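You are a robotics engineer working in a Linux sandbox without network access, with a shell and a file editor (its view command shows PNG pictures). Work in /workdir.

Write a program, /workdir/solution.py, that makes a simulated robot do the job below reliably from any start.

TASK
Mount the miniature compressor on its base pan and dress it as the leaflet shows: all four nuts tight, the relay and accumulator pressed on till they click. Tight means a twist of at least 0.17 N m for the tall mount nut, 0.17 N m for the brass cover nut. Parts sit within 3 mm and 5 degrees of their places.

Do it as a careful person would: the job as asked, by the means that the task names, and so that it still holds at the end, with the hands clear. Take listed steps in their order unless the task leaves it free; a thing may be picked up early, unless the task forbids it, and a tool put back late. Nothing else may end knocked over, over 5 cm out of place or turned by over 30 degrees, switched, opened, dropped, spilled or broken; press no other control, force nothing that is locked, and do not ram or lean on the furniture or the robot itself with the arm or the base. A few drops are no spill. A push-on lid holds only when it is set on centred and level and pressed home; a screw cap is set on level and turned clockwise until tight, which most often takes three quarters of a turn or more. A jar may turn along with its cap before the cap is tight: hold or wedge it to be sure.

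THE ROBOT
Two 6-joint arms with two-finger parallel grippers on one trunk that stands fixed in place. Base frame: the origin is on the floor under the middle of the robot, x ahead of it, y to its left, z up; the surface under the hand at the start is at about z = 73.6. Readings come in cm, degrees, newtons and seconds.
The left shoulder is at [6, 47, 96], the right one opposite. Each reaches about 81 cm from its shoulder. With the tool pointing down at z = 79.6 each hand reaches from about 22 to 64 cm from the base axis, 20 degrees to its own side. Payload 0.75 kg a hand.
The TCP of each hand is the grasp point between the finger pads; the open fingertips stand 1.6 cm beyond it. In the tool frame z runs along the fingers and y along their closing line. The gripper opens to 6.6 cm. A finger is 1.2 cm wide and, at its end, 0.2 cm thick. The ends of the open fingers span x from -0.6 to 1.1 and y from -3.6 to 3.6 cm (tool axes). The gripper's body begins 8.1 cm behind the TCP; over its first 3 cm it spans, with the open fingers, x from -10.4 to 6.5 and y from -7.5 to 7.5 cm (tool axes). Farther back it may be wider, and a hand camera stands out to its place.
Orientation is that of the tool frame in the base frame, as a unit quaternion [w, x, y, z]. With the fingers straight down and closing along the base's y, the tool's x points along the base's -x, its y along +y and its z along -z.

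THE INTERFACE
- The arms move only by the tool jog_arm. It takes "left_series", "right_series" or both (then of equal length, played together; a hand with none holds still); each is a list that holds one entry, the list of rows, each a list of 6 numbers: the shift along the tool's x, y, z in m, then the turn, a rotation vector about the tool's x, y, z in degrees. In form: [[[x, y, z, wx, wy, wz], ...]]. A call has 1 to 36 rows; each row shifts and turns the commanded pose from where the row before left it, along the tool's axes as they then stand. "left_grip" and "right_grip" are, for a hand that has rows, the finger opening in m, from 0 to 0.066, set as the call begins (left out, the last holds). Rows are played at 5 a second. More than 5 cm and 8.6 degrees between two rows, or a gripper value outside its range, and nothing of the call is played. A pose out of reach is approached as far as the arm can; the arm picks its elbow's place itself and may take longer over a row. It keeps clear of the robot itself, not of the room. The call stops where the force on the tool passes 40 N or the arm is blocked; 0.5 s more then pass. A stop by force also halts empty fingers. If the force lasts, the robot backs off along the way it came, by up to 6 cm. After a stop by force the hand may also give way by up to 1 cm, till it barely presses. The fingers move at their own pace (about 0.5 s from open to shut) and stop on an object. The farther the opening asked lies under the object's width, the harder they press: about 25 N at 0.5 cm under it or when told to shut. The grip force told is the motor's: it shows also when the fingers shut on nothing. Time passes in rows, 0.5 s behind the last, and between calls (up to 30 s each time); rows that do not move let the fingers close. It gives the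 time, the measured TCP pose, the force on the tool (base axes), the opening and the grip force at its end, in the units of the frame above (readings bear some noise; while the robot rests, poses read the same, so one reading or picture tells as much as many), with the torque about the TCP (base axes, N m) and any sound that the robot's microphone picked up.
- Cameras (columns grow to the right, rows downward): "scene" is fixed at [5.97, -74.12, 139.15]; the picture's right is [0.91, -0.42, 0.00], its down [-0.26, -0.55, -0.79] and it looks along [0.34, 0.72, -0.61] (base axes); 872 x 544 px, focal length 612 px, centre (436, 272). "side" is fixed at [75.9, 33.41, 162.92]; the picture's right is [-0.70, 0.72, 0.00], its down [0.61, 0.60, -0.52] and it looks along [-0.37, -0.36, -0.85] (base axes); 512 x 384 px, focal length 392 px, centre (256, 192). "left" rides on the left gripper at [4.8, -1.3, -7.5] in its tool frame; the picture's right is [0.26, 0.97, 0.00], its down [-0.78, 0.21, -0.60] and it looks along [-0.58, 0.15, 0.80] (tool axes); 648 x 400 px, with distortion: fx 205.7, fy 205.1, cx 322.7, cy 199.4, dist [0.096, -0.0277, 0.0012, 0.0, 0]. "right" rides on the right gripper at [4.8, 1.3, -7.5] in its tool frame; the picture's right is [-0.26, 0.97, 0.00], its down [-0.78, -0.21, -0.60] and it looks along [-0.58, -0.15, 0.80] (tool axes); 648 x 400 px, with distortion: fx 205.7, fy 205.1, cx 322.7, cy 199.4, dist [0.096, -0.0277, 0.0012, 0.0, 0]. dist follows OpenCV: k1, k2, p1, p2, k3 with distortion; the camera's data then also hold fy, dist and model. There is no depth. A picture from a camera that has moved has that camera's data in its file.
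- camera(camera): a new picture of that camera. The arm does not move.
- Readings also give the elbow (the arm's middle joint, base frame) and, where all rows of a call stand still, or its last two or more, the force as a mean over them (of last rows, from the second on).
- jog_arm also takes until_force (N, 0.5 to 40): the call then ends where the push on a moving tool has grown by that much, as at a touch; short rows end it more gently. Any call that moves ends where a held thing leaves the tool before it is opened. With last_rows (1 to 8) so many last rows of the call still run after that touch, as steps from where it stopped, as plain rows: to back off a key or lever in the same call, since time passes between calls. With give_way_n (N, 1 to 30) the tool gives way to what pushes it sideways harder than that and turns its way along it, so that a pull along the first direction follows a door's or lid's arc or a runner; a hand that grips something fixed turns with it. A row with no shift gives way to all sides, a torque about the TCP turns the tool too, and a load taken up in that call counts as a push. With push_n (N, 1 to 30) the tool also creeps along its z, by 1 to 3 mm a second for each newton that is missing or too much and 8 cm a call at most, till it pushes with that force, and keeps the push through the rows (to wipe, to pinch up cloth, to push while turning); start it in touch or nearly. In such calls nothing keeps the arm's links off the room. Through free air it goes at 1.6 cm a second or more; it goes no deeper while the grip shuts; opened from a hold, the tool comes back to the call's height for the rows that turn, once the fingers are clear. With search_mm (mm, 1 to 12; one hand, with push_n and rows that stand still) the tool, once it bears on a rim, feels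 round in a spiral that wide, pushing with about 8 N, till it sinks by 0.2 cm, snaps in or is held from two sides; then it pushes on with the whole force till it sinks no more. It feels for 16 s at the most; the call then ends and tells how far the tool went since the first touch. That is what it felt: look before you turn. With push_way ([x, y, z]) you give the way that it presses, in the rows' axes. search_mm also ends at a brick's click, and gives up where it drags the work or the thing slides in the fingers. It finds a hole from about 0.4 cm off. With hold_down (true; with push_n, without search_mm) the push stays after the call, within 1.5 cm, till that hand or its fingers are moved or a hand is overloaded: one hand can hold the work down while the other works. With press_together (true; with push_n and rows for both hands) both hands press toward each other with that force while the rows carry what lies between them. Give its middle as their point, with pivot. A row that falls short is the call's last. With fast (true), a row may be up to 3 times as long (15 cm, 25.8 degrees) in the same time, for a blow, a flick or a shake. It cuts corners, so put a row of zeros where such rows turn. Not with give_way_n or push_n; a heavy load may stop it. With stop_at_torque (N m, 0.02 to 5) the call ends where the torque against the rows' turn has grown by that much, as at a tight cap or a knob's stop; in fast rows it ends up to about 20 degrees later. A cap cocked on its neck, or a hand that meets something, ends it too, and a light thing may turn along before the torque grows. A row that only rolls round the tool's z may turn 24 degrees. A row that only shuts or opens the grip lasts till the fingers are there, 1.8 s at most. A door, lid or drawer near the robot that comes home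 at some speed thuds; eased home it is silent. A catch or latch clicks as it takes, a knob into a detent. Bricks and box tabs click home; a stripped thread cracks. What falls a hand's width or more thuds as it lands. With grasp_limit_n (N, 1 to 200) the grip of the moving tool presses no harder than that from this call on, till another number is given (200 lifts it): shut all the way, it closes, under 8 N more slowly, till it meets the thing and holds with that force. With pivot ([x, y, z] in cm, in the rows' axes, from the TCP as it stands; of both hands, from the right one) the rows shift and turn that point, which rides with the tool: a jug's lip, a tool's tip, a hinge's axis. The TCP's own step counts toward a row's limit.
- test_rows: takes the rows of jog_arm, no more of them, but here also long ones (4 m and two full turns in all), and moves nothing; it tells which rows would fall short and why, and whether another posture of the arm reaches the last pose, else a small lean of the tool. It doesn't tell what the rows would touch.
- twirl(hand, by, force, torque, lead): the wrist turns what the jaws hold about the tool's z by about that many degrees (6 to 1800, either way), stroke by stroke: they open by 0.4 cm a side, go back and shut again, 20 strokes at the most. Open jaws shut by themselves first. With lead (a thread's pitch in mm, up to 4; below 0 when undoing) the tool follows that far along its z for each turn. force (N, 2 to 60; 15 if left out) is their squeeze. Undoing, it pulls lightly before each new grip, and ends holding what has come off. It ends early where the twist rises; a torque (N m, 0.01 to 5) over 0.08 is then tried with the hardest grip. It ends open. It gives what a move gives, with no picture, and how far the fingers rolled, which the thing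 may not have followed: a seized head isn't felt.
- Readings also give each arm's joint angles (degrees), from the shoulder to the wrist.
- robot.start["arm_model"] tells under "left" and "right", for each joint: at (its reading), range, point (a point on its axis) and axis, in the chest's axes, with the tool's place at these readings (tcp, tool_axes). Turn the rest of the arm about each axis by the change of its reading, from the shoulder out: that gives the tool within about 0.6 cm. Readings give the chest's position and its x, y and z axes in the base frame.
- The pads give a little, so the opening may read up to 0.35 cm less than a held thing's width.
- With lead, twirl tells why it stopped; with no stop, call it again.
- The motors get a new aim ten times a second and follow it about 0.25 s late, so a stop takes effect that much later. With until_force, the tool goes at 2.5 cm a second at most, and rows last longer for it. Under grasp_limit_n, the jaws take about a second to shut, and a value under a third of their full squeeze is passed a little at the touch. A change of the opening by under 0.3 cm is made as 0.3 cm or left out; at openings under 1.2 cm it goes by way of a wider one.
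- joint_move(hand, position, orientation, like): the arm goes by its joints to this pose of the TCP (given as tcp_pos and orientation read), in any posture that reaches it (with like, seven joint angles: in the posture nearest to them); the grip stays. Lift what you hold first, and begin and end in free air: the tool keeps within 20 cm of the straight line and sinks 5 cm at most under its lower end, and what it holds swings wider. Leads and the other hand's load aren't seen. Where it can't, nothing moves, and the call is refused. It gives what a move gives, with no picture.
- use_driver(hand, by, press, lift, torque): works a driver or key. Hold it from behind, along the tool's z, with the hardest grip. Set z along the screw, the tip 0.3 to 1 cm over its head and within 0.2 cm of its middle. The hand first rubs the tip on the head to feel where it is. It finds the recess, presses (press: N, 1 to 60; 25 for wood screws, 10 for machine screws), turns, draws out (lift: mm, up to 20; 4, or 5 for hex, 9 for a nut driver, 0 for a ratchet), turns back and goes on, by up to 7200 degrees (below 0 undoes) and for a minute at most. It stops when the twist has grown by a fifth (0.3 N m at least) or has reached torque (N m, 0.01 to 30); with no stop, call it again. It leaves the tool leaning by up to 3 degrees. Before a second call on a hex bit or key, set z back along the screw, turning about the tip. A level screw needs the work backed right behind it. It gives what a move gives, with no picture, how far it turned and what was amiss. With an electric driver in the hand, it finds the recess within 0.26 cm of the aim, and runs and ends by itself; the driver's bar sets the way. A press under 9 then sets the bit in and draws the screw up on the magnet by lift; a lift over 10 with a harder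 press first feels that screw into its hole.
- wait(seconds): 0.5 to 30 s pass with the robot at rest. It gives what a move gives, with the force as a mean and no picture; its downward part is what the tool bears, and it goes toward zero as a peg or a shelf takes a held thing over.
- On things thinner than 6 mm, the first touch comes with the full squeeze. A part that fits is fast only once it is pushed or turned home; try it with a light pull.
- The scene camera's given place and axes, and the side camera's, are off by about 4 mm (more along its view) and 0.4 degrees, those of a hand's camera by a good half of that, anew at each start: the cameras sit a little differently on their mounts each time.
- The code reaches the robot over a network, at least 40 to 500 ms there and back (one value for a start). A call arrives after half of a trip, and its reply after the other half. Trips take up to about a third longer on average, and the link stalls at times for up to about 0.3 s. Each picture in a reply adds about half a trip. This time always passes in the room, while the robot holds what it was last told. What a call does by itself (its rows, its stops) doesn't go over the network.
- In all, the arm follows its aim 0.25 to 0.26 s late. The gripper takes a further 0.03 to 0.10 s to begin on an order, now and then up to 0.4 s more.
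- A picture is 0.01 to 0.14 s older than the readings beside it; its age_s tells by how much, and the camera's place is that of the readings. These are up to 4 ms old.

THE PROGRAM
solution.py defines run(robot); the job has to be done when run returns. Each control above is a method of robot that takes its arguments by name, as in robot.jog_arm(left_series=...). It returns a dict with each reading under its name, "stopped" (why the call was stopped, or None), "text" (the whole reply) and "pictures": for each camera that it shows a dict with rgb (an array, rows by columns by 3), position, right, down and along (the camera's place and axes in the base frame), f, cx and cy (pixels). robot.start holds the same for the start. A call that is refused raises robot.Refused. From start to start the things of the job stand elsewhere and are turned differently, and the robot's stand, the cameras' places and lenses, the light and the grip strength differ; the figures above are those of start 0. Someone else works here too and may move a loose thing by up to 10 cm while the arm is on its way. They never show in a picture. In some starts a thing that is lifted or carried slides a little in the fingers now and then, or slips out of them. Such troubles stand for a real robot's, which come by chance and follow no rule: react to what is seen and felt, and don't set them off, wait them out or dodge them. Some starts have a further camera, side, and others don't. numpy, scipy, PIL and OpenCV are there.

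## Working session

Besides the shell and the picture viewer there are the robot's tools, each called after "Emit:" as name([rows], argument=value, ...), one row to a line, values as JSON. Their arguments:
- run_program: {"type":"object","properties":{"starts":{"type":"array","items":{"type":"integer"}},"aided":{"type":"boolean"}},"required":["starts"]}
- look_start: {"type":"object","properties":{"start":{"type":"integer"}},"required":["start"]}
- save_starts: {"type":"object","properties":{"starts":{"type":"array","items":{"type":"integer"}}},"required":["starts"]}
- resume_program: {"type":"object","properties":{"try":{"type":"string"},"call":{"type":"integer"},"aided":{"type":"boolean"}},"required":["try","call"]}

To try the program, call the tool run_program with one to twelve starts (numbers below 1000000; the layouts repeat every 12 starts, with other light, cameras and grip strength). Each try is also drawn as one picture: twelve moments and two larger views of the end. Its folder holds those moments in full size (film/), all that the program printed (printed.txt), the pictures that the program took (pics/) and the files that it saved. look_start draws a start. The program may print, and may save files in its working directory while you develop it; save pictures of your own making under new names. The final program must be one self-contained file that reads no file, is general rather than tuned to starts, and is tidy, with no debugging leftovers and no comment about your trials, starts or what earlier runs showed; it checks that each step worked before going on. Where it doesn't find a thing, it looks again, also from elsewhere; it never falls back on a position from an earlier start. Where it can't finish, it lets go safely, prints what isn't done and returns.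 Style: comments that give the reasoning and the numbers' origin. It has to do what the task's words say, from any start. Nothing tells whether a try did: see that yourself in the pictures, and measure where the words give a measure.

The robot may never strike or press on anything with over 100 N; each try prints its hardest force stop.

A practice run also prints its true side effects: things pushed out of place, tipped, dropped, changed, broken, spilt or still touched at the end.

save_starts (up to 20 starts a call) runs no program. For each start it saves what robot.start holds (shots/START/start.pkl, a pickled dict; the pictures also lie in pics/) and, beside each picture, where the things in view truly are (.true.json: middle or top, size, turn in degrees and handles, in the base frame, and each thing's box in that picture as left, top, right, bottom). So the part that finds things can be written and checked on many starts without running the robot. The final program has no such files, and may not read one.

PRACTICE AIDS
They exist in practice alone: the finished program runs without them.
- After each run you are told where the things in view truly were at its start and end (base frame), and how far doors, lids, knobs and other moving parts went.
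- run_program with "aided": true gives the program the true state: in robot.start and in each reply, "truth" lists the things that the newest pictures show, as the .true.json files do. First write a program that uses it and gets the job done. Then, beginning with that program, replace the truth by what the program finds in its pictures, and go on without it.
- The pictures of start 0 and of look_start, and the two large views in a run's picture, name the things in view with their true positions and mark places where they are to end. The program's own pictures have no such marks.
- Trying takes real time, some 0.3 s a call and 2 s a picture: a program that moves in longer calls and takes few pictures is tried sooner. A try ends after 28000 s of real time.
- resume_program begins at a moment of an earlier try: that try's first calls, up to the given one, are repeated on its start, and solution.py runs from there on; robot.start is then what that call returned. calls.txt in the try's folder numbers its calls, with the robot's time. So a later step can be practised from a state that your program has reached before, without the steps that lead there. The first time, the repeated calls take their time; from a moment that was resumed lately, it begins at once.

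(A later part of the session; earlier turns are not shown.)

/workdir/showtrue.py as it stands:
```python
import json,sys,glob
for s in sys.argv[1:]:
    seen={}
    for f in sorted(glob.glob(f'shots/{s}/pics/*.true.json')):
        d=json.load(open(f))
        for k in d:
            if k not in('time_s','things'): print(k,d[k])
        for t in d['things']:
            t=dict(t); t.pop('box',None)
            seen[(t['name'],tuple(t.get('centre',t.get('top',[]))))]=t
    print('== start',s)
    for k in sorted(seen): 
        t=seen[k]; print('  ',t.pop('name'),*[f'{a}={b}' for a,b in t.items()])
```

View /workdir/v/leaf0.png

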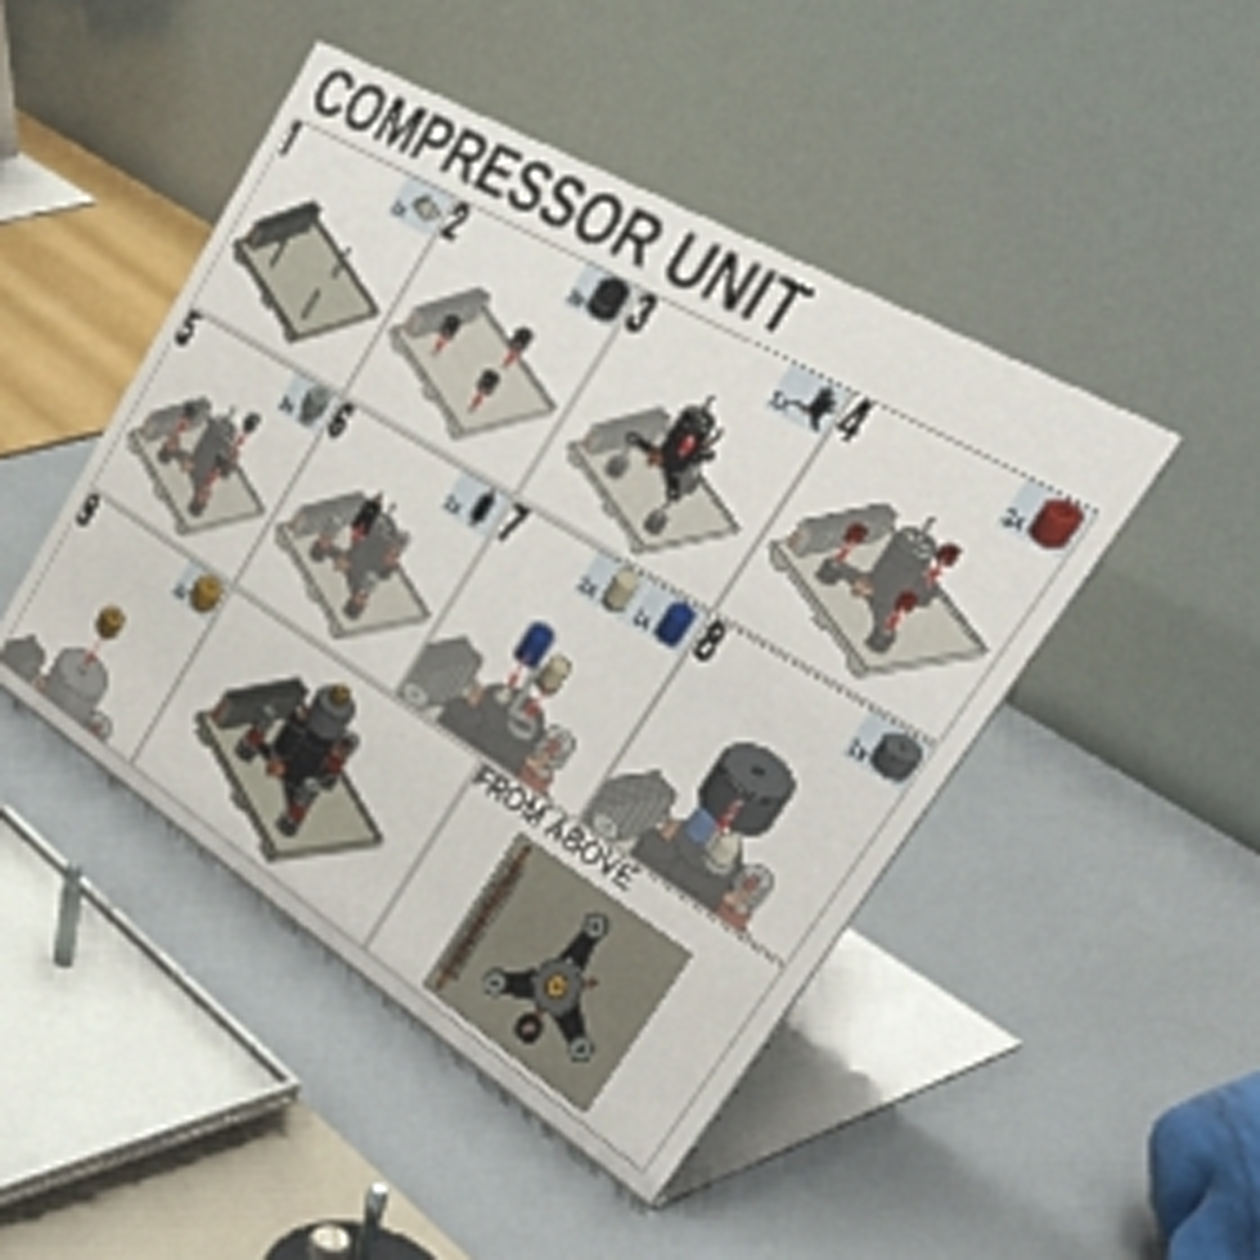

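View /workdir/v/board0.png

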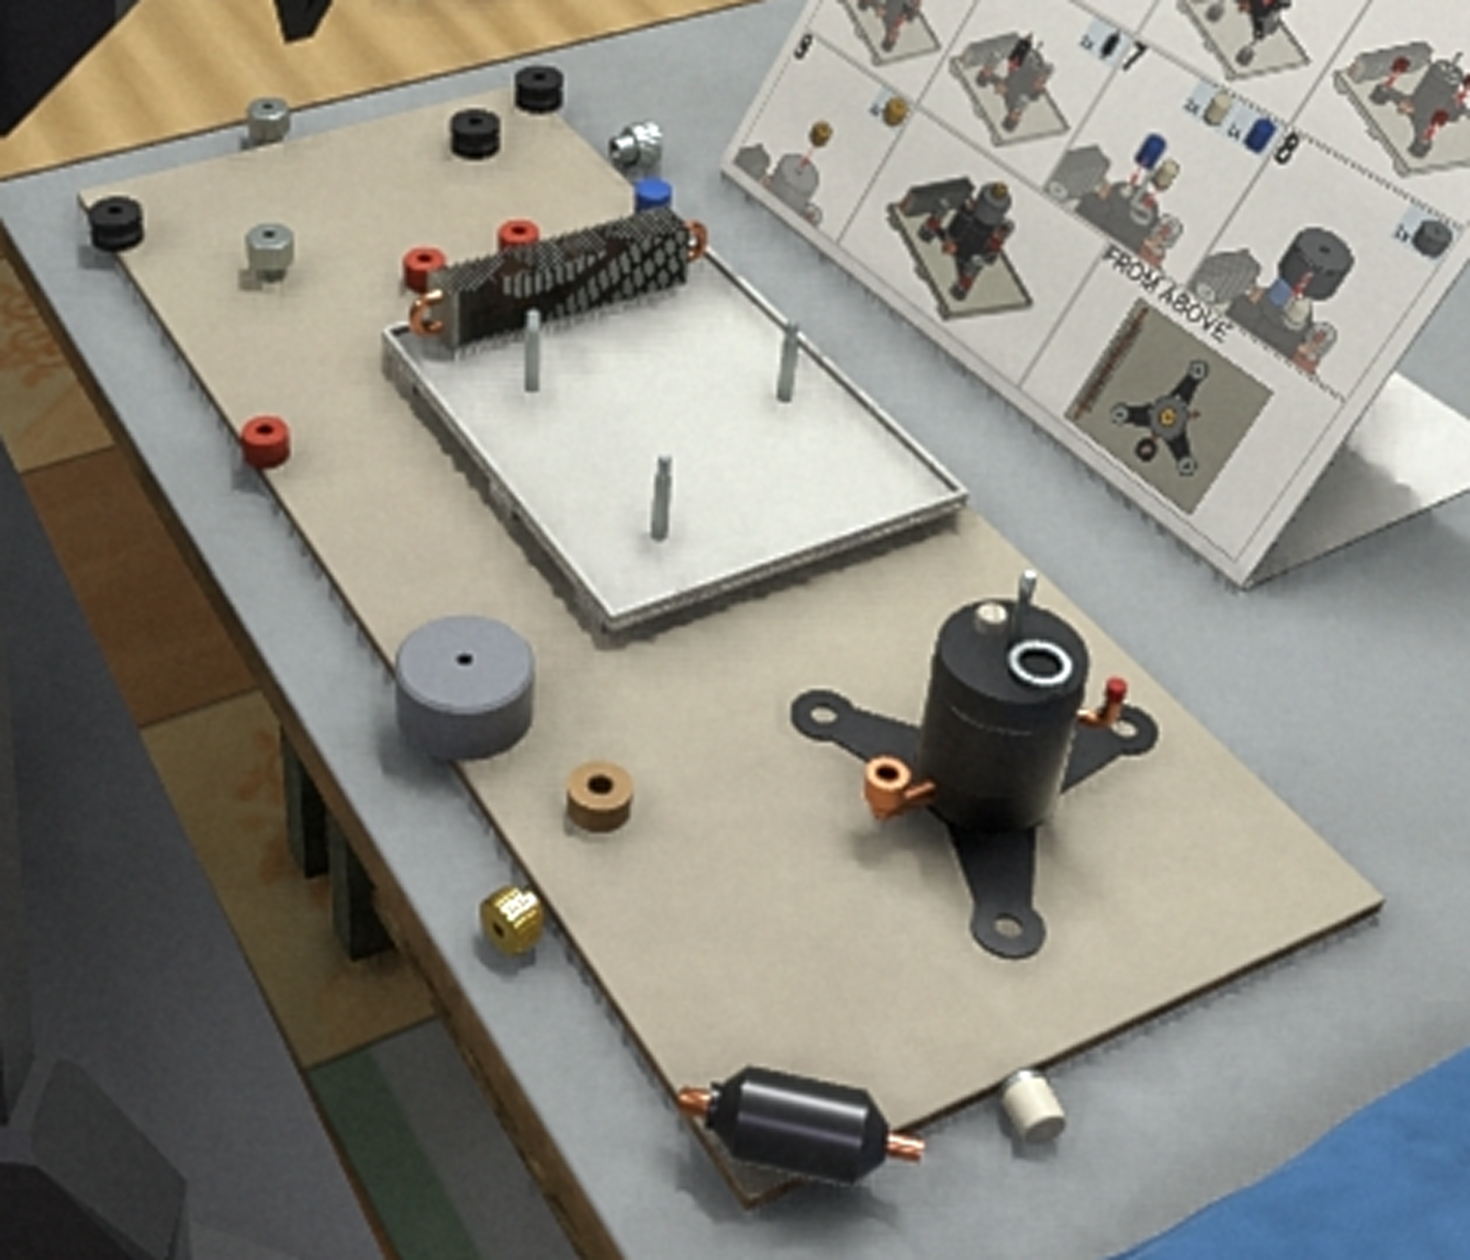

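```bash
cd /workdir; python3 showtrue.py 4 5 6 7 8 9 10 11 12 13| sed 's/size=\[[^]]*\] //; s/foot_top_z/z/; s/centre=//' | cut -c1-120; for s in $(seq 0 19); do echo -n "$s:"; ls shots/$s/pics/*.png | wc -l; done
```

```text
== start 4
   beige kit board [47.2, -14.8, 75.7] yaw=-103.0 tilt=0 z=[74.5, 76.8]
   black rubber mount [35.5, 2.9, 76.0] yaw=4.0 tilt=26 z=[74.3, 77.6]
   black rubber mount [58.1, 2.1, 76.3] yaw=-6.0 tilt=0 z=[75.4, 77.2]
   black rubber mount [58.3, 18.2, 76.3] yaw=-54.0 tilt=0 z=[75.4, 77.2]
   blue start relay [42.6, 16.9, 76.5] yaw=-129.0 tilt=0 z=[75.4, 77.5]
   brass cover nut [37.2, -36.1, 76.2] yaw=166.0 tilt=0 z=[75.4, 77.0]
   miniature compressor [46.7, -39.8, 81.2] yaw=-103.0 tilt=0 z=[75.4, 87.1] handles=[[45.4, -39.5, 80.9]]
   overload protector [33.0, -34.7, 76.4] yaw=-167.0 tilt=0 z=[75.4, 77.4]
   red rubber bush [38.8, 11.8, 76.2] yaw=148.0 tilt=0 z=[75.4, 77.0]
   red rubber bush [44.4, 21.7, 76.2] yaw=-146.0 tilt=0 z=[75.4, 77.0]
   red rubber bush [62.4, 6.8, 76.2] yaw=-81.0 tilt=0 z=[75.4, 77.0]
   round terminal cover [25.2, -37.5, 76.6] yaw=-169.0 tilt=12 z=[74.3, 78.9]
   suction accumulator [28.5, -22.9, 76.6] yaw=165.0 tilt=75 z=[73.9, 79.3]
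   tall mount nut [39.2, -4.5, 76.7] yaw=156.0 tilt=0 z=[75.4, 78.0]
   tall mount nut [51.1, 10.4, 76.7] yaw=-115.0 tilt=0 z=[75.4, 78.0]
   tall mount nut [64.4, 17.6, 76.7] yaw=-81.0 tilt=0 z=[75.4, 78.0]
== start 5
   base pan [58.0, 1.1, 78.2] yaw=-79.0 tilt=0 z=[75.3, 81.1]
   black rubber mount [37.0, 32.9, 75.9] yaw=-130.0 tilt=30 z=[74.1, 77.8]
   black rubber mount [47.2, 35.6, 75.8] yaw=-65.0 tilt=19 z=[74.3, 77.2]
   black rubber mount [58.9, 20.2, 76.2] yaw=125.0 tilt=0 z=[75.3, 77.1]
   blue start relay [37.4, 10.3, 76.4] yaw=153.0 tilt=0 z=[75.3, 77.4]
   brass cover nut [38.1, -1.5, 75.6] yaw=99.0 tilt=90 z=[74.1, 77.1]
   miniature compressor [64.3, -24.2, 81.2] yaw=-79.0 tilt=0 z=[75.3, 87.0] handles=[[63.1, -24.4, 80.8]]
   overload protector [52.1, -18.9, 76.3] yaw=-135.0 tilt=0 z=[75.3, 77.3]
   red rubber bush [43.6, 11.9, 76.1] yaw=-89.0 tilt=0 z=[75.3, 76.9]
   red rubber bush [43.8, 29.1, 76.1] yaw=154.0 tilt=0 z=[75.3, 76.9]
   red rubber bush [55.6, 36.7, 75.7] yaw=-99.0 tilt=34 z=[74.3, 77.2]
   round terminal cover [46.1, -12.9, 76.8] yaw=-82.0 tilt=0 z=[75.3, 78.3]
   suction accumulator [50.4, -38.1, 76.9] yaw=84.0 tilt=90 z=[75.0, 78.8]
   tall mount nut [34.4, 26.2, 76.6] yaw=155.0 tilt=0 z=[75.3, 77.9]
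   tall mount nut [44.4, 22.7, 76.6] yaw=-106.0 tilt=0 z=[75.3, 77.9]
   tall mount nut [59.1, 31.4, 76.6] yaw=-172.0 tilt=0 z=[75.3, 77.9]
== start 6
   base pan [50.0, -9.7, 77.0] yaw=-94.0 tilt=0 z=[74.1, 79.8]
   black rubber mount [32.3, 20.5, 74.5] yaw=32.0 tilt=20 z=[73.0, 76.1]
   black rubber mount [32.8, 26.3, 74.5] yaw=-141.0 tilt=21 z=[72.9, 76.1]
   black rubber mount [55.9, 6.9, 75.0] yaw=140.0 tilt=0 z=[74.1, 75.9]
   blue start relay [38.6, -3.6, 75.1] yaw=-3.0 tilt=0 z=[74.1, 76.2]
   brass cover nut [38.6, -35.3, 74.9] yaw=-24.0 tilt=0 z=[74.1, 75.7]
   miniature compressor [49.3, -35.7, 79.9] yaw=-94.0 tilt=0 z=[74.1, 85.7] handles=[[48.0, -35.6, 79.6]]
   overload protector [45.6, -23.9, 75.1] yaw=-148.0 tilt=0 z=[74.1, 76.1]
   red rubber bush [38.2, 20.5, 74.9] yaw=135.0 tilt=0 z=[74.1, 75.7]
   red rubber bush [48.6, 26.6, 74.3] yaw=175.0 tilt=90 z=[72.9, 75.7]
   red rubber bush [54.4, 19.1, 74.9] yaw=150.0 tilt=0 z=[74.1, 75.7]
   round terminal cover [27.9, -39.4, 75.3] yaw=-97.0 tilt=13 z=[73.1, 77.5]
   suction accumulator [34.3, -24.9, 75.7] yaw=68.0 tilt=90 z=[74.1, 77.3]
   tall mount nut [34.9, 14.1, 75.4] yaw=126.0 tilt=0 z=[74.1, 76.7]
   tall mount nut [61.7, 19.6, 75.4] yaw=70.0 tilt=0 z=[74.1, 76.7]
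   tall mount nut [64.5, 14.3, 74.4] yaw=87.0 tilt=90 z=[72.6, 76.2]
== start 7
   beige kit board [46.0, -14.2, 75.7] yaw=-104.0 tilt=0 z=[74.6, 76.9]
   black rubber mount [35.4, 6.4, 76.0] yaw=-133.0 tilt=26 z=[74.3, 77.8]
   black rubber mount [42.7, 4.0, 76.4] yaw=0.0 tilt=0 z=[75.5, 77.3]
   black rubber mount [48.6, 23.5, 76.0] yaw=-47.0 tilt=22 z=[74.3, 77.6]
   blue start relay [47.8, 5.7, 76.5] yaw=105.0 tilt=0 z=[75.5, 77.6]
   brass cover nut [31.4, -7.6, 75.4] yaw=174.0 tilt=0 z=[74.6, 76.2]
   miniature compressor [41.6, -39.4, 81.3] yaw=-96.0 tilt=0 z=[75.5, 87.1] handles=[[40.3, -39.3, 81.0]]
   overload protector [22.6, -36.1, 75.6] yaw=17.0 tilt=0 z=[74.6, 76.6]
   red rubber bush [43.5, 18.9, 76.3] yaw=150.0 tilt=0 z=[75.5, 77.1]
   red rubber bush [50.5, 14.3, 76.3] yaw=-109.0 tilt=0 z=[75.5, 77.1]
   red rubber bush [56.0, 2.6, 76.3] yaw=-103.0 tilt=0 z=[75.5, 77.1]
   round terminal cover [22.8, -44.9, 76.6] yaw=163.0 tilt=11 z=[74.3, 78.9]
   suction accumulator [26.8, -16.0, 76.1] yaw=177.0 tilt=90 z=[74.3, 78.0]
   tall mount nut [40.4, 13.7, 76.8] yaw=-144.0 tilt=0 z=[75.5, 78.1]
   tall mount nut [59.7, 16.0, 76.8] yaw=-11.0 tilt=0 z=[75.5, 78.1]
   tall mount nut [67.7, 13.4, 76.8] yaw=-30.0 tilt=0 z=[75.5, 78.1]
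== start 8
   beige kit board [46.3, -4.1, 74.7] yaw=-97.0 tilt=0 z=[73.5, 75.8]
   black rubber mount [37.0, 28.7, 75.3] yaw=-89.0 tilt=0 z=[74.4, 76.2]
   black rubber mount [41.9, 21.4, 75.3] yaw=-113.0 tilt=0 z=[74.4, 76.2]
   black rubber mount [66.3, 30.1, 74.9] yaw=42.0 tilt=23 z=[73.3, 76.6]
   blue start relay [32.1, 22.9, 74.6] yaw=-103.0 tilt=91 z=[73.1, 76.0]
   brass cover nut [29.4, -9.1, 74.7] yaw=86.0 tilt=90 z=[73.0, 76.4]
   miniature compressor [48.6, -29.1, 80.3] yaw=-97.0 tilt=0 z=[74.4, 86.1] handles=[[47.3, -28.9, 79.9]]
   overload protector [37.3, -31.0, 75.4] yaw=-101.0 tilt=0 z=[74.4, 76.4]
   red rubber bush [35.5, 9.8, 75.2] yaw=-4.0 tilt=0 z=[74.4, 76.0]
   red rubber bush [54.5, 16.9, 75.2] yaw=105.0 tilt=0 z=[74.4, 76.0]
   red rubber bush [59.6, 15.3, 75.2] yaw=56.0 tilt=0 z=[74.4, 76.0]
   round terminal cover [27.5, -33.4, 75.8] yaw=18.0 tilt=17 z=[73.3, 78.4]
   suction accumulator [35.9, -1.4, 76.0] yaw=64.0 tilt=90 z=[74.4, 77.6]
   tall mount nut [50.5, 32.9, 74.8] yaw=100.0 tilt=0 z=[73.5, 76.1]
   tall mount nut [52.9, 24.2, 75.7] yaw=154.0 tilt=0 z=[74.4, 77.0]
   tall mount nut [63.1, 21.1, 75.7] yaw=-174.0 tilt=0 z=[74.4, 77.0]
== start 9
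   beige kit board [43.2, 2.3, 75.9] yaw=-82.0 tilt=0 z=[74.8, 77.1]
   black rubber mount [24.0, 36.5, 76.3] yaw=179.0 tilt=32 z=[74.6, 78.1]
   black rubber mount [28.0, 20.8, 76.6] yaw=111.0 tilt=0 z=[75.7, 77.5]
   black rubber mount [29.5, 32.9, 76.6] yaw=-90.0 tilt=0 z=[75.7, 77.5]
   blue start relay [34.6, 18.0, 76.7] yaw=139.0 tilt=0 z=[75.7, 77.8]
   brass cover nut [29.8, -0.6, 76.5] yaw=-137.0 tilt=0 z=[75.7, 77.3]
   miniature compressor [50.7, -22.5, 81.5] yaw=97.0 tilt=0 z=[75.7, 87.3] handles=[[52.0, -22.3, 81.2]]
   overload protector [39.1, -14.2, 76.7] yaw=-145.0 tilt=0 z=[75.7, 77.7]
   red rubber bush [30.7, 14.3, 76.5] yaw=41.0 tilt=0 z=[75.7, 77.3]
   red rubber bush [44.6, 28.8, 76.5] yaw=-155.0 tilt=0 z=[75.7, 77.3]
   red rubber bush [47.0, 37.1, 76.5] yaw=11.0 tilt=0 z=[75.7, 77.3]
   round terminal cover [38.5, -29.9, 77.2] yaw=-161.0 tilt=0 z=[75.7, 78.7]
   suction accumulator [33.0, -20.5, 77.3] yaw=85.0 tilt=90 z=[75.7, 78.9]
   tall mount nut [49.9, 26.8, 77.0] yaw=9.0 tilt=0 z=[75.7, 78.3]
   tall mount nut [51.8, 32.3, 77.0] yaw=178.0 tilt=0 z=[75.7, 78.3]
   tall mount nut [52.6, 20.7, 77.0] yaw=29.0 tilt=0 z=[75.7, 78.3]
== start 10
   beige kit board [46.6, -6.4, 76.1] yaw=-102.0 tilt=0 z=[75.0, 77.3]
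   black rubber mount [34.6, 5.5, 76.8] yaw=-178.0 tilt=0 z=[75.9, 77.7]
   black rubber mount [35.6, 16.7, 76.4] yaw=38.0 tilt=23 z=[74.7, 78.1]
   black rubber mount [49.0, 31.0, 76.4] yaw=20.0 tilt=23 z=[74.8, 78.1]
   blue start relay [42.9, 16.0, 76.9] yaw=67.0 tilt=0 z=[75.9, 78.0]
   brass cover nut [29.3, -7.2, 75.8] yaw=-143.0 tilt=0 z=[75.0, 76.6]
   miniature compressor [47.7, -27.0, 81.7] yaw=173.0 tilt=0 z=[75.9, 87.5] handles=[[47.9, -25.7, 81.4]]
   overload protector [36.6, -8.1, 76.9] yaw=-8.0 tilt=0 z=[75.9, 77.9]
   red rubber bush [37.6, 27.5, 75.8] yaw=85.0 tilt=0 z=[75.0, 76.6]
   red rubber bush [42.2, 32.7, 75.8] yaw=-19.0 tilt=0 z=[75.0, 76.6]
   red rubber bush [55.4, 14.5, 76.7] yaw=13.0 tilt=0 z=[75.9, 77.5]
   round terminal cover [28.5, -28.4, 77.4] yaw=54.0 tilt=0 z=[75.9, 78.9]
   suction accumulator [33.6, -16.7, 77.5] yaw=44.0 tilt=90 z=[75.9, 79.1]
   tall mount nut [47.8, 20.6, 77.2] yaw=31.0 tilt=0 z=[75.9, 78.5]
   tall mount nut [63.2, 26.8, 77.2] yaw=84.0 tilt=0 z=[75.9, 78.5]
   tall mount nut [67.4, 22.8, 77.2] yaw=72.0 tilt=0 z=[75.9, 78.5]
== start 11
   beige kit board [59.8, -0.1, 74.7] yaw=-76.0 tilt=0 z=[73.6, 75.9]
   black rubber mount [46.0, 15.2, 75.4] yaw=-9.0 tilt=0 z=[74.5, 76.3]
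   black rubber mount [57.5, 37.3, 75.1] yaw=27.0 tilt=28 z=[73.4, 76.7]
   black rubber mount [64.5, 39.4, 75.0] yaw=-153.0 tilt=22 z=[73.4, 76.5]
   blue start relay [56.0, 27.3, 75.5] yaw=25.0 tilt=0 z=[74.5, 76.6]
   brass cover nut [51.2, -14.5, 75.3] yaw=167.0 tilt=0 z=[74.5, 76.1]
   miniature compressor [70.0, -27.9, 80.3] yaw=6.0 tilt=0 z=[74.5, 86.1] handles=[[70.2, -29.2, 80.0]]
   overload protector [46.5, -5.9, 75.5] yaw=122.0 tilt=0 z=[74.5, 76.5]
   red rubber bush [53.4, 21.9, 75.3] yaw=70.0 tilt=0 z=[74.5, 76.1]
   red rubber bush [57.3, 31.5, 75.3] yaw=-77.0 tilt=0 z=[74.5, 76.1]
   red rubber bush [64.8, 28.9, 75.3] yaw=31.0 tilt=0 z=[74.5, 76.1]
   round terminal cover [51.3, -33.0, 75.6] yaw=29.0 tilt=12 z=[73.4, 77.9]
   suction accumulator [51.1, -21.8, 76.1] yaw=-45.0 tilt=90 z=[74.5, 77.7]
   tall mount nut [38.6, 15.0, 74.8] yaw=-75.0 tilt=90 z=[73.0, 76.5]
   tall mount nut [65.1, 21.5, 75.8] yaw=-175.0 tilt=0 z=[74.5, 77.1]
   tall mount nut [69.2, 35.8, 74.8] yaw=102.0 tilt=90 z=[73.2, 76.3]
== start 12
   beige kit board [45.0, -4.2, 75.1] yaw=-88.0 tilt=0 z=[74.0, 76.3]
   black rubber mount [30.2, 25.6, 75.8] yaw=-34.0 tilt=0 z=[74.9, 76.7]
   black rubber mount [52.4, 26.2, 75.8] yaw=-98.0 tilt=0 z=[74.9, 76.7]
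   black rubber mount [58.2, 29.5, 75.8] yaw=-3.0 tilt=0 z=[74.9, 76.7]
   blue start relay [58.1, 14.9, 75.9] yaw=-127.0 tilt=0 z=[74.9, 77.0]
   brass cover nut [29.5, -26.8, 75.1] yaw=106.0 tilt=90 z=[73.7, 76.6]
   miniature compressor [51.0, -28.6, 80.7] yaw=-88.0 tilt=0 z=[74.9, 86.5] handles=[[49.7, -28.6, 80.4]]
   overload protector [42.5, -41.7, 74.8] yaw=-10.0 tilt=90 z=[73.6, 76.0]
   red rubber bush [30.9, 3.9, 75.7] yaw=-71.0 tilt=0 z=[74.9, 76.5]
   red rubber bush [43.9, 14.4, 75.7] yaw=11.0 tilt=0 z=[74.9, 76.5]
   red rubber bush [49.7, 14.7, 75.7] yaw=34.0 tilt=0 z=[74.9, 76.5]
   round terminal cover [32.5, -15.8, 76.4] yaw=-72.0 tilt=0 z=[74.9, 77.9]
   suction accumulator [34.0, -39.7, 76.5] yaw=59.0 tilt=90 z=[74.9, 78.1]
   tall mount nut [36.7, 18.5, 76.2] yaw=-179.0 tilt=0 z=[74.9, 77.5]
   tall mount nut [41.9, 33.1, 75.3] yaw=16.0 tilt=0 z=[74.0, 76.6]
   tall mount nut [60.8, 22.0, 75.2] yaw=-89.0 tilt=90 z=[73.4, 77.0]
== start 13
   base pan [60.3, 0.8, 78.2] yaw=-79.0 tilt=0 z=[75.3, 81.1]
   black rubber mount [56.8, 25.2, 76.2] yaw=-173.0 tilt=0 z=[75.3, 77.1]
   black rubber mount [57.5, 16.5, 76.2] yaw=96.0 tilt=0 z=[75.3, 77.1]
   black rubber mount [63.8, 18.4, 76.2] yaw=-166.0 tilt=0 z=[75.3, 77.1]
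   blue start relay [36.8, 16.2, 75.5] yaw=117.0 tilt=91 z=[74.1, 76.8]
   brass cover nut [41.8, -15.6, 75.2] yaw=-165.0 tilt=0 z=[74.4, 76.0]
   miniature compressor [66.5, -24.5, 81.1] yaw=-79.0 tilt=0 z=[75.3, 87.0] handles=[[65.2, -24.8, 80.8]]
   overload protector [43.1, -25.0, 75.4] yaw=82.0 tilt=0 z=[74.4, 76.4]
   red rubber bush [39.7, 26.7, 76.1] yaw=148.0 tilt=0 z=[75.3, 76.9]
   red rubber bush [48.1, 33.0, 76.1] yaw=-131.0 tilt=0 z=[75.3, 76.9]
   red rubber bush [65.3, 24.5, 76.1] yaw=41.0 tilt=0 z=[75.3, 76.9]
   round terminal cover [50.4, -35.8, 76.8] yaw=159.0 tilt=0 z=[75.3, 78.3]
   suction accumulator [44.8, -7.0, 76.9] yaw=0.0 tilt=90 z=[75.3, 78.5]
   tall mount nut [49.4, 20.8, 76.6] yaw=90.0 tilt=0 z=[75.3, 77.9]
   tall mount nut [53.4, 35.7, 75.7] yaw=-14.0 tilt=0 z=[74.4, 77.0]
   tall mount nut [64.1, 32.9, 76.6] yaw=-28.0 tilt=0 z=[75.3, 77.9]
0:4
1:4
2:4
3:4
4:4
5:4
6:4
7:4
8:4
9:4
10:4
11:4
12:4
13:4
14:4
15:4
16:4
17:4
18:4
19:4
```

```bash
cd /workdir; python3 -c "
import cv2,numpy as np
for k in range(3):
    ims=[cv2.imread(f'shots/{s}/pics/000_scene.png') for s in range(4*k+1,4*k+5)]
    ims=[cv2.resize(i,(872,544)) for i in ims]
    cv2.imwrite(f'v/m{k}.png',np.vstack([np.hstack(ims[:2]),np.hstack(ims[2:])]))
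"; for s in $(seq 0 19); do cat shots/$s/pics/000_scene.json; echo; done; for s in 0 1 2 3 12; do cat shots/$s/pics/000_side.json; echo;cat shots/$s/pics/000_left.json; echo; done; python3 -m pip list 2>/dev/null; python3 -c "import sys; print(sys.version); help('modules')" 2>/dev/null | tail -80 | tr -s ' ' | tr '\n' ' '
```

```text
{"position": [5.97, -74.12, 139.15], "right": [0.9056, -0.4242, 0.0], "down": [-0.2591, -0.5531, -0.7918], "along": [0.3359, 0.717, -0.6108], "f": 611.9, "cx": 436.0, "cy": 272.0, "age_s": 0.046}
{"position": [34.8, -67.78, 150.0], "right": [0.9553, -0.2958, 0.0], "down": [-0.2029, -0.6552, -0.7277], "along": [0.2152, 0.6951, -0.6859], "f": 523.6, "cx": 436.0, "cy": 272.0, "age_s": 0.028}
{"position": [21.29, -77.13, 136.12], "right": [0.918, -0.3965, 0.0], "down": [-0.2246, -0.5199, -0.8242], "along": [0.3268, 0.7566, -0.5663], "f": 633.4, "cx": 436.0, "cy": 272.0, "age_s": 0.032}
{"position": [38.35, -90.2, 142.75], "right": [0.988, -0.1546, 0.0], "down": [-0.0981, -0.6269, -0.7729], "along": [0.1195, 0.7636, -0.6346], "f": 558.5, "cx": 436.0, "cy": 272.0, "age_s": 0.041}
{"position": [73.02, -58.37, 158.41], "right": [0.8314, 0.5557, 0.0], "down": [0.4581, -0.6853, -0.5661], "along": [-0.3146, 0.4707, -0.8243], "f": 624.2, "cx": 436.0, "cy": 272.0, "age_s": 0.046}
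{"position": [48.1, -75.88, 142.65], "right": [0.9998, -0.0223, 0.0], "down": [-0.0146, -0.654, -0.7564], "along": [0.0168, 0.7562, -0.6541], "f": 598.8, "cx": 436.0, "cy": 272.0, "age_s": 0.043}
{"position": [82.44, -36.14, 160.28], "right": [0.5785, 0.8157, 0.0], "down": [0.671, -0.4759, -0.5686], "along": [-0.4638, 0.329, -0.8226], "f": 533.1, "cx": 436.0, "cy": 272.0, "age_s": 0.124}
{"position": [52.33, -72.98, 156.99], "right": [0.9681, 0.2506, 0.0], "down": [0.1957, -0.7561, -0.6246], "along": [-0.1565, 0.6046, -0.781], "f": 602.2, "cx": 436.0, "cy": 272.0, "age_s": 0.026}
{"position": [20.85, -74.01, 143.84], "right": [0.9436, -0.331, 0.0], "down": [-0.2124, -0.6055, -0.767], "along": [0.2538, 0.7238, -0.6417], "f": 588.4, "cx": 436.0, "cy": 272.0, "age_s": 0.019}
{"position": [37.16, -72.62, 140.3], "right": [0.9997, -0.0251, 0.0], "down": [-0.0153, -0.6117, -0.791], "along": [0.0198, 0.7907, -0.6119], "f": 618.4, "cx": 436.0, "cy": 272.0, "age_s": 0.087}
{"position": [53.03, 64.88, 153.9], "right": [-0.9681, 0.2507, 0.0], "down": [0.1844, 0.7123, -0.6772], "along": [-0.1697, -0.6556, -0.7358], "f": 599.8, "cx": 436.0, "cy": 272.0, "age_s": 0.035}
{"position": [57.36, -74.03, 146.91], "right": [0.997, -0.0774, 0.0], "down": [-0.0513, -0.6611, -0.7485], "along": [0.0579, 0.7463, -0.6631], "f": 588.7, "cx": 436.0, "cy": 272.0, "age_s": 0.023}
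{"position": [13.79, 65.45, 143.24], "right": [-0.8739, -0.4862, 0.0], "down": [-0.3203, 0.5756, -0.7524], "along": [0.3658, -0.6575, -0.6587], "f": 671.8, "cx": 436.0, "cy": 272.0, "age_s": 0.027}
{"position": [30.99, -67.31, 145.76], "right": [0.9346, -0.3558, 0.0], "down": [-0.2408, -0.6325, -0.7362], "along": [0.2619, 0.688, -0.6768], "f": 559.5, "cx": 436.0, "cy": 272.0, "age_s": 0.053}
{"position": [11.26, -67.48, 144.36], "right": [0.781, -0.6245, 0.0], "down": [-0.3902, -0.4881, -0.7807], "along": [0.4875, 0.6098, -0.6249], "f": 635.2, "cx": 436.0, "cy": 272.0, "age_s": 0.034}
{"position": [76.75, 40.81, 163.08], "right": [-0.8853, 0.4649, 0.0], "down": [0.3974, 0.7567, -0.5191], "along": [-0.2413, -0.4596, -0.8547], "f": 568.2, "cx": 436.0, "cy": 272.0, "age_s": 0.101}
{"position": [21.92, 40.08, 156.62], "right": [-0.918, -0.3966, 0.0], "down": [-0.3259, 0.7544, -0.5698], "along": [0.2259, -0.523, -0.8218], "f": 653.3, "cx": 436.0, "cy": 272.0, "age_s": 0.043}
{"position": [30.92, -99.65, 166.7], "right": [0.9825, -0.1861, 0.0], "down": [-0.1228, -0.6486, -0.7512], "along": [0.1398, 0.738, -0.6601], "f": 747.3, "cx": 436.0, "cy": 272.0, "age_s": 0.057}
{"position": [90.72, 12.08, 157.53], "right": [-0.3696, 0.9292, 0.0], "down": [0.7583, 0.3017, -0.5778], "along": [-0.5369, -0.2136, -0.8162], "f": 619.0, "cx": 436.0, "cy": 272.0, "age_s": 0.084}
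{"position": [36.09, 64.39, 136.48], "right": [-0.9927, -0.1204, 0.0], "down": [-0.0732, 0.6038, -0.7937], "along": [0.0956, -0.788, -0.6082], "f": 624.8, "cx": 436.0, "cy": 272.0, "age_s": 0.081}
{"position": [75.9, 33.41, 162.92], "right": [-0.6976, 0.7165, 0.0], "down": [0.6115, 0.5954, -0.5212], "along": [-0.3734, -0.3636, -0.8534], "f": 392.5, "cx": 256.0, "cy": 192.0, "age_s": 0.052}
{"position": [22.0, 9.83, 115.59], "right": [-0.253, 0.9673, 0.0159], "down": [0.7827, 0.195, 0.5911], "along": [0.5687, 0.162, -0.8065], "f": 205.7, "cx": 322.7, "cy": 199.4, "fy": 205.1, "dist": [0.096, -0.0277, 0.0012, 0.0, 0], "model": "radial", "age_s": 0.02}
{"position": [101.86, -53.9, 150.01], "right": [0.7069, 0.7073, 0.0], "down": [0.4574, -0.4571, -0.7628], "along": [-0.5396, 0.5392, -0.6466], "f": 410.5, "cx": 256.0, "cy": 192.0, "age_s": 0.033}
{"position": [24.11, 74.1, 106.43], "right": [-0.2595, 0.9657, -0.0138], "down": [0.7883, 0.2201, 0.5747], "along": [0.5579, 0.1383, -0.8182], "f": 205.7, "cx": 322.7, "cy": 199.4, "fy": 205.1, "dist": [0.096, -0.0277, 0.0012, 0.0, 0], "model": "radial", "age_s": 0.043}
{"position": [13.94, 64.76, 136.12], "right": [-0.8368, -0.5476, 0.0], "down": [-0.3189, 0.4873, -0.8129], "along": [0.4452, -0.6802, -0.5823], "f": 422.7, "cx": 256.0, "cy": 192.0, "age_s": 0.042}
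{"position": [23.07, 6.67, 115.98], "right": [-0.2534, 0.9672, 0.0175], "down": [0.781, 0.1938, 0.5936], "along": [0.5707, 0.1641, -0.8046], "f": 205.7, "cx": 322.7, "cy": 199.4, "fy": 205.1, "dist": [0.096, -0.0277, 0.0012, 0.0, 0], "model": "radial", "age_s": 0.024}
{"position": [95.51, -71.16, 142.75], "right": [0.7762, 0.6305, 0.0], "down": [0.411, -0.5059, -0.7584], "along": [-0.4782, 0.5887, -0.6518], "f": 430.5, "cx": 256.0, "cy": 192.0, "age_s": 0.048}
{"position": [29.54, 7.23, 110.76], "right": [-0.2514, 0.9678, 0.0169], "down": [0.7828, 0.193, 0.5916], "along": [0.5693, 0.162, -0.806], "f": 205.7, "cx": 322.7, "cy": 199.4, "fy": 205.1, "dist": [0.096, -0.0277, 0.0012, 0.0, 0], "model": "radial", "age_s": 0.016}
{"position": [30.56, -77.89, 143.24], "right": [0.9777, -0.2101, 0.0], "down": [-0.1367, -0.636, -0.7595], "along": [0.1596, 0.7426, -0.6505], "f": 399.2, "cx": 256.0, "cy": 192.0, "age_s": 0.028}
{"position": [22.01, 9.8, 114.42], "right": [-0.2529, 0.9674, 0.0173], "down": [0.781, 0.1935, 0.5938], "along": [0.571, 0.1637, -0.8045], "f": 205.7, "cx": 322.7, "cy": 199.4, "fy": 205.1, "dist": [0.096, -0.0277, 0.0012, 0.0, 0], "model": "radial", "age_s": 0.022}
__hello__ _struct fsspec sched __phello__ _suggestions ftplib scipy _abc _symtable functools secrets _aix_support _sysconfig gc select _android_support _sysconfigdata__linux_x86_64-linux-gnu genericpath selectors _apple_support _testbuffer getopt shelve _ast _testcapi getpass shlex _asyncio _testclinic gettext showtrue _bisect _testclinic_limited glfw shutil _blake2 _testexternalinspection glob signal _bz2 _testimportmultiple graphlib site _codecs _testinternalcapi grp smtplib _codecs_cn _testlimitedcapi gzip socket _codecs_hk _testmultiphase hashlib socketserver _codecs_iso2022 _testsinglephase heapq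 sqlite3 _codecs_jp _thread hmac sre_compile _codecs_kr _threading_local html sre_constants _codecs_tw _tokenize http sre_parse _collections _tracemalloc idlelib ssl _collections_abc _typing imaplib stat _colorize _uuid importlib statistics _compat_pickle _warnings importlib_resources string _compression _weakref inspect stringprep _contextvars _weakrefset io struct _csv _xxtestfuzz ipaddress subprocess _ctypes _zoneinfo itertools symtable _ctypes_test abc json sys _curses absl keyword sysconfig _curses_panel antigravity linecache syslog _datetime argparse locale tabnanny _dbm array logging tarfile _decimal ast lzma tempfile _elementtree asyncio mailbox termios _functools atexit marshal test _gdbm base64 math textwrap _hashlib bdb mimetypes this _heapq binascii mmap threading _imp bisect modulefinder time _interpchannels builtins mujoco timeit _interpqueues bz2 multiprocessing tkinter _interpreters cProfile netrc token _io calendar ntpath tokenize _ios_support cmath nturl2path tomllib _json cmd numbers trace _locale code numpy traceback _lsprof codecs opcode tracemalloc _lzma codeop operator tty _markupbase collections optparse turtle _md5 colorsys os turtledemo _multibytecodec compileall pathlib types _multiprocessing concurrent pdb typing _opcode configparser pickle typing_extensions _opcode_metadata contextlib pickletools unicodedata _operator contextvars pkgutil unittest _osx_support copy platform urllib _pickle copyreg plistlib uuid _posixshmem csv poplib venv _posixsubprocess ctypes posix warnings _py_abc curses posixpath wave _pydatetime cv2 pprint weakref _pydecimal dataclasses profile webbrowser _pyio datetime pstats wsgiref _pylong dbm pty xml _pyrepl decimal pwd xmlrpc _queue difflib py_compile xxlimited _random dis pyclbr xxlimited_35 _sha1 doctest pydoc xxsubtype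 _sha2 email pydoc_data zipapp _sha3 encodings pyexpat zipfile _signal ensurepip queue zipimport _sitebuiltins enum quopri zipp _socket errno random zlib _sqlite3 etils re zoneinfo _sre faulthandler readline  _ssl fcntl reprlib  _stat filecmp resource   Enter any module name to get more help. Or, type "modules spam" to search for modules whose name or summary contain the string "spam".  
```

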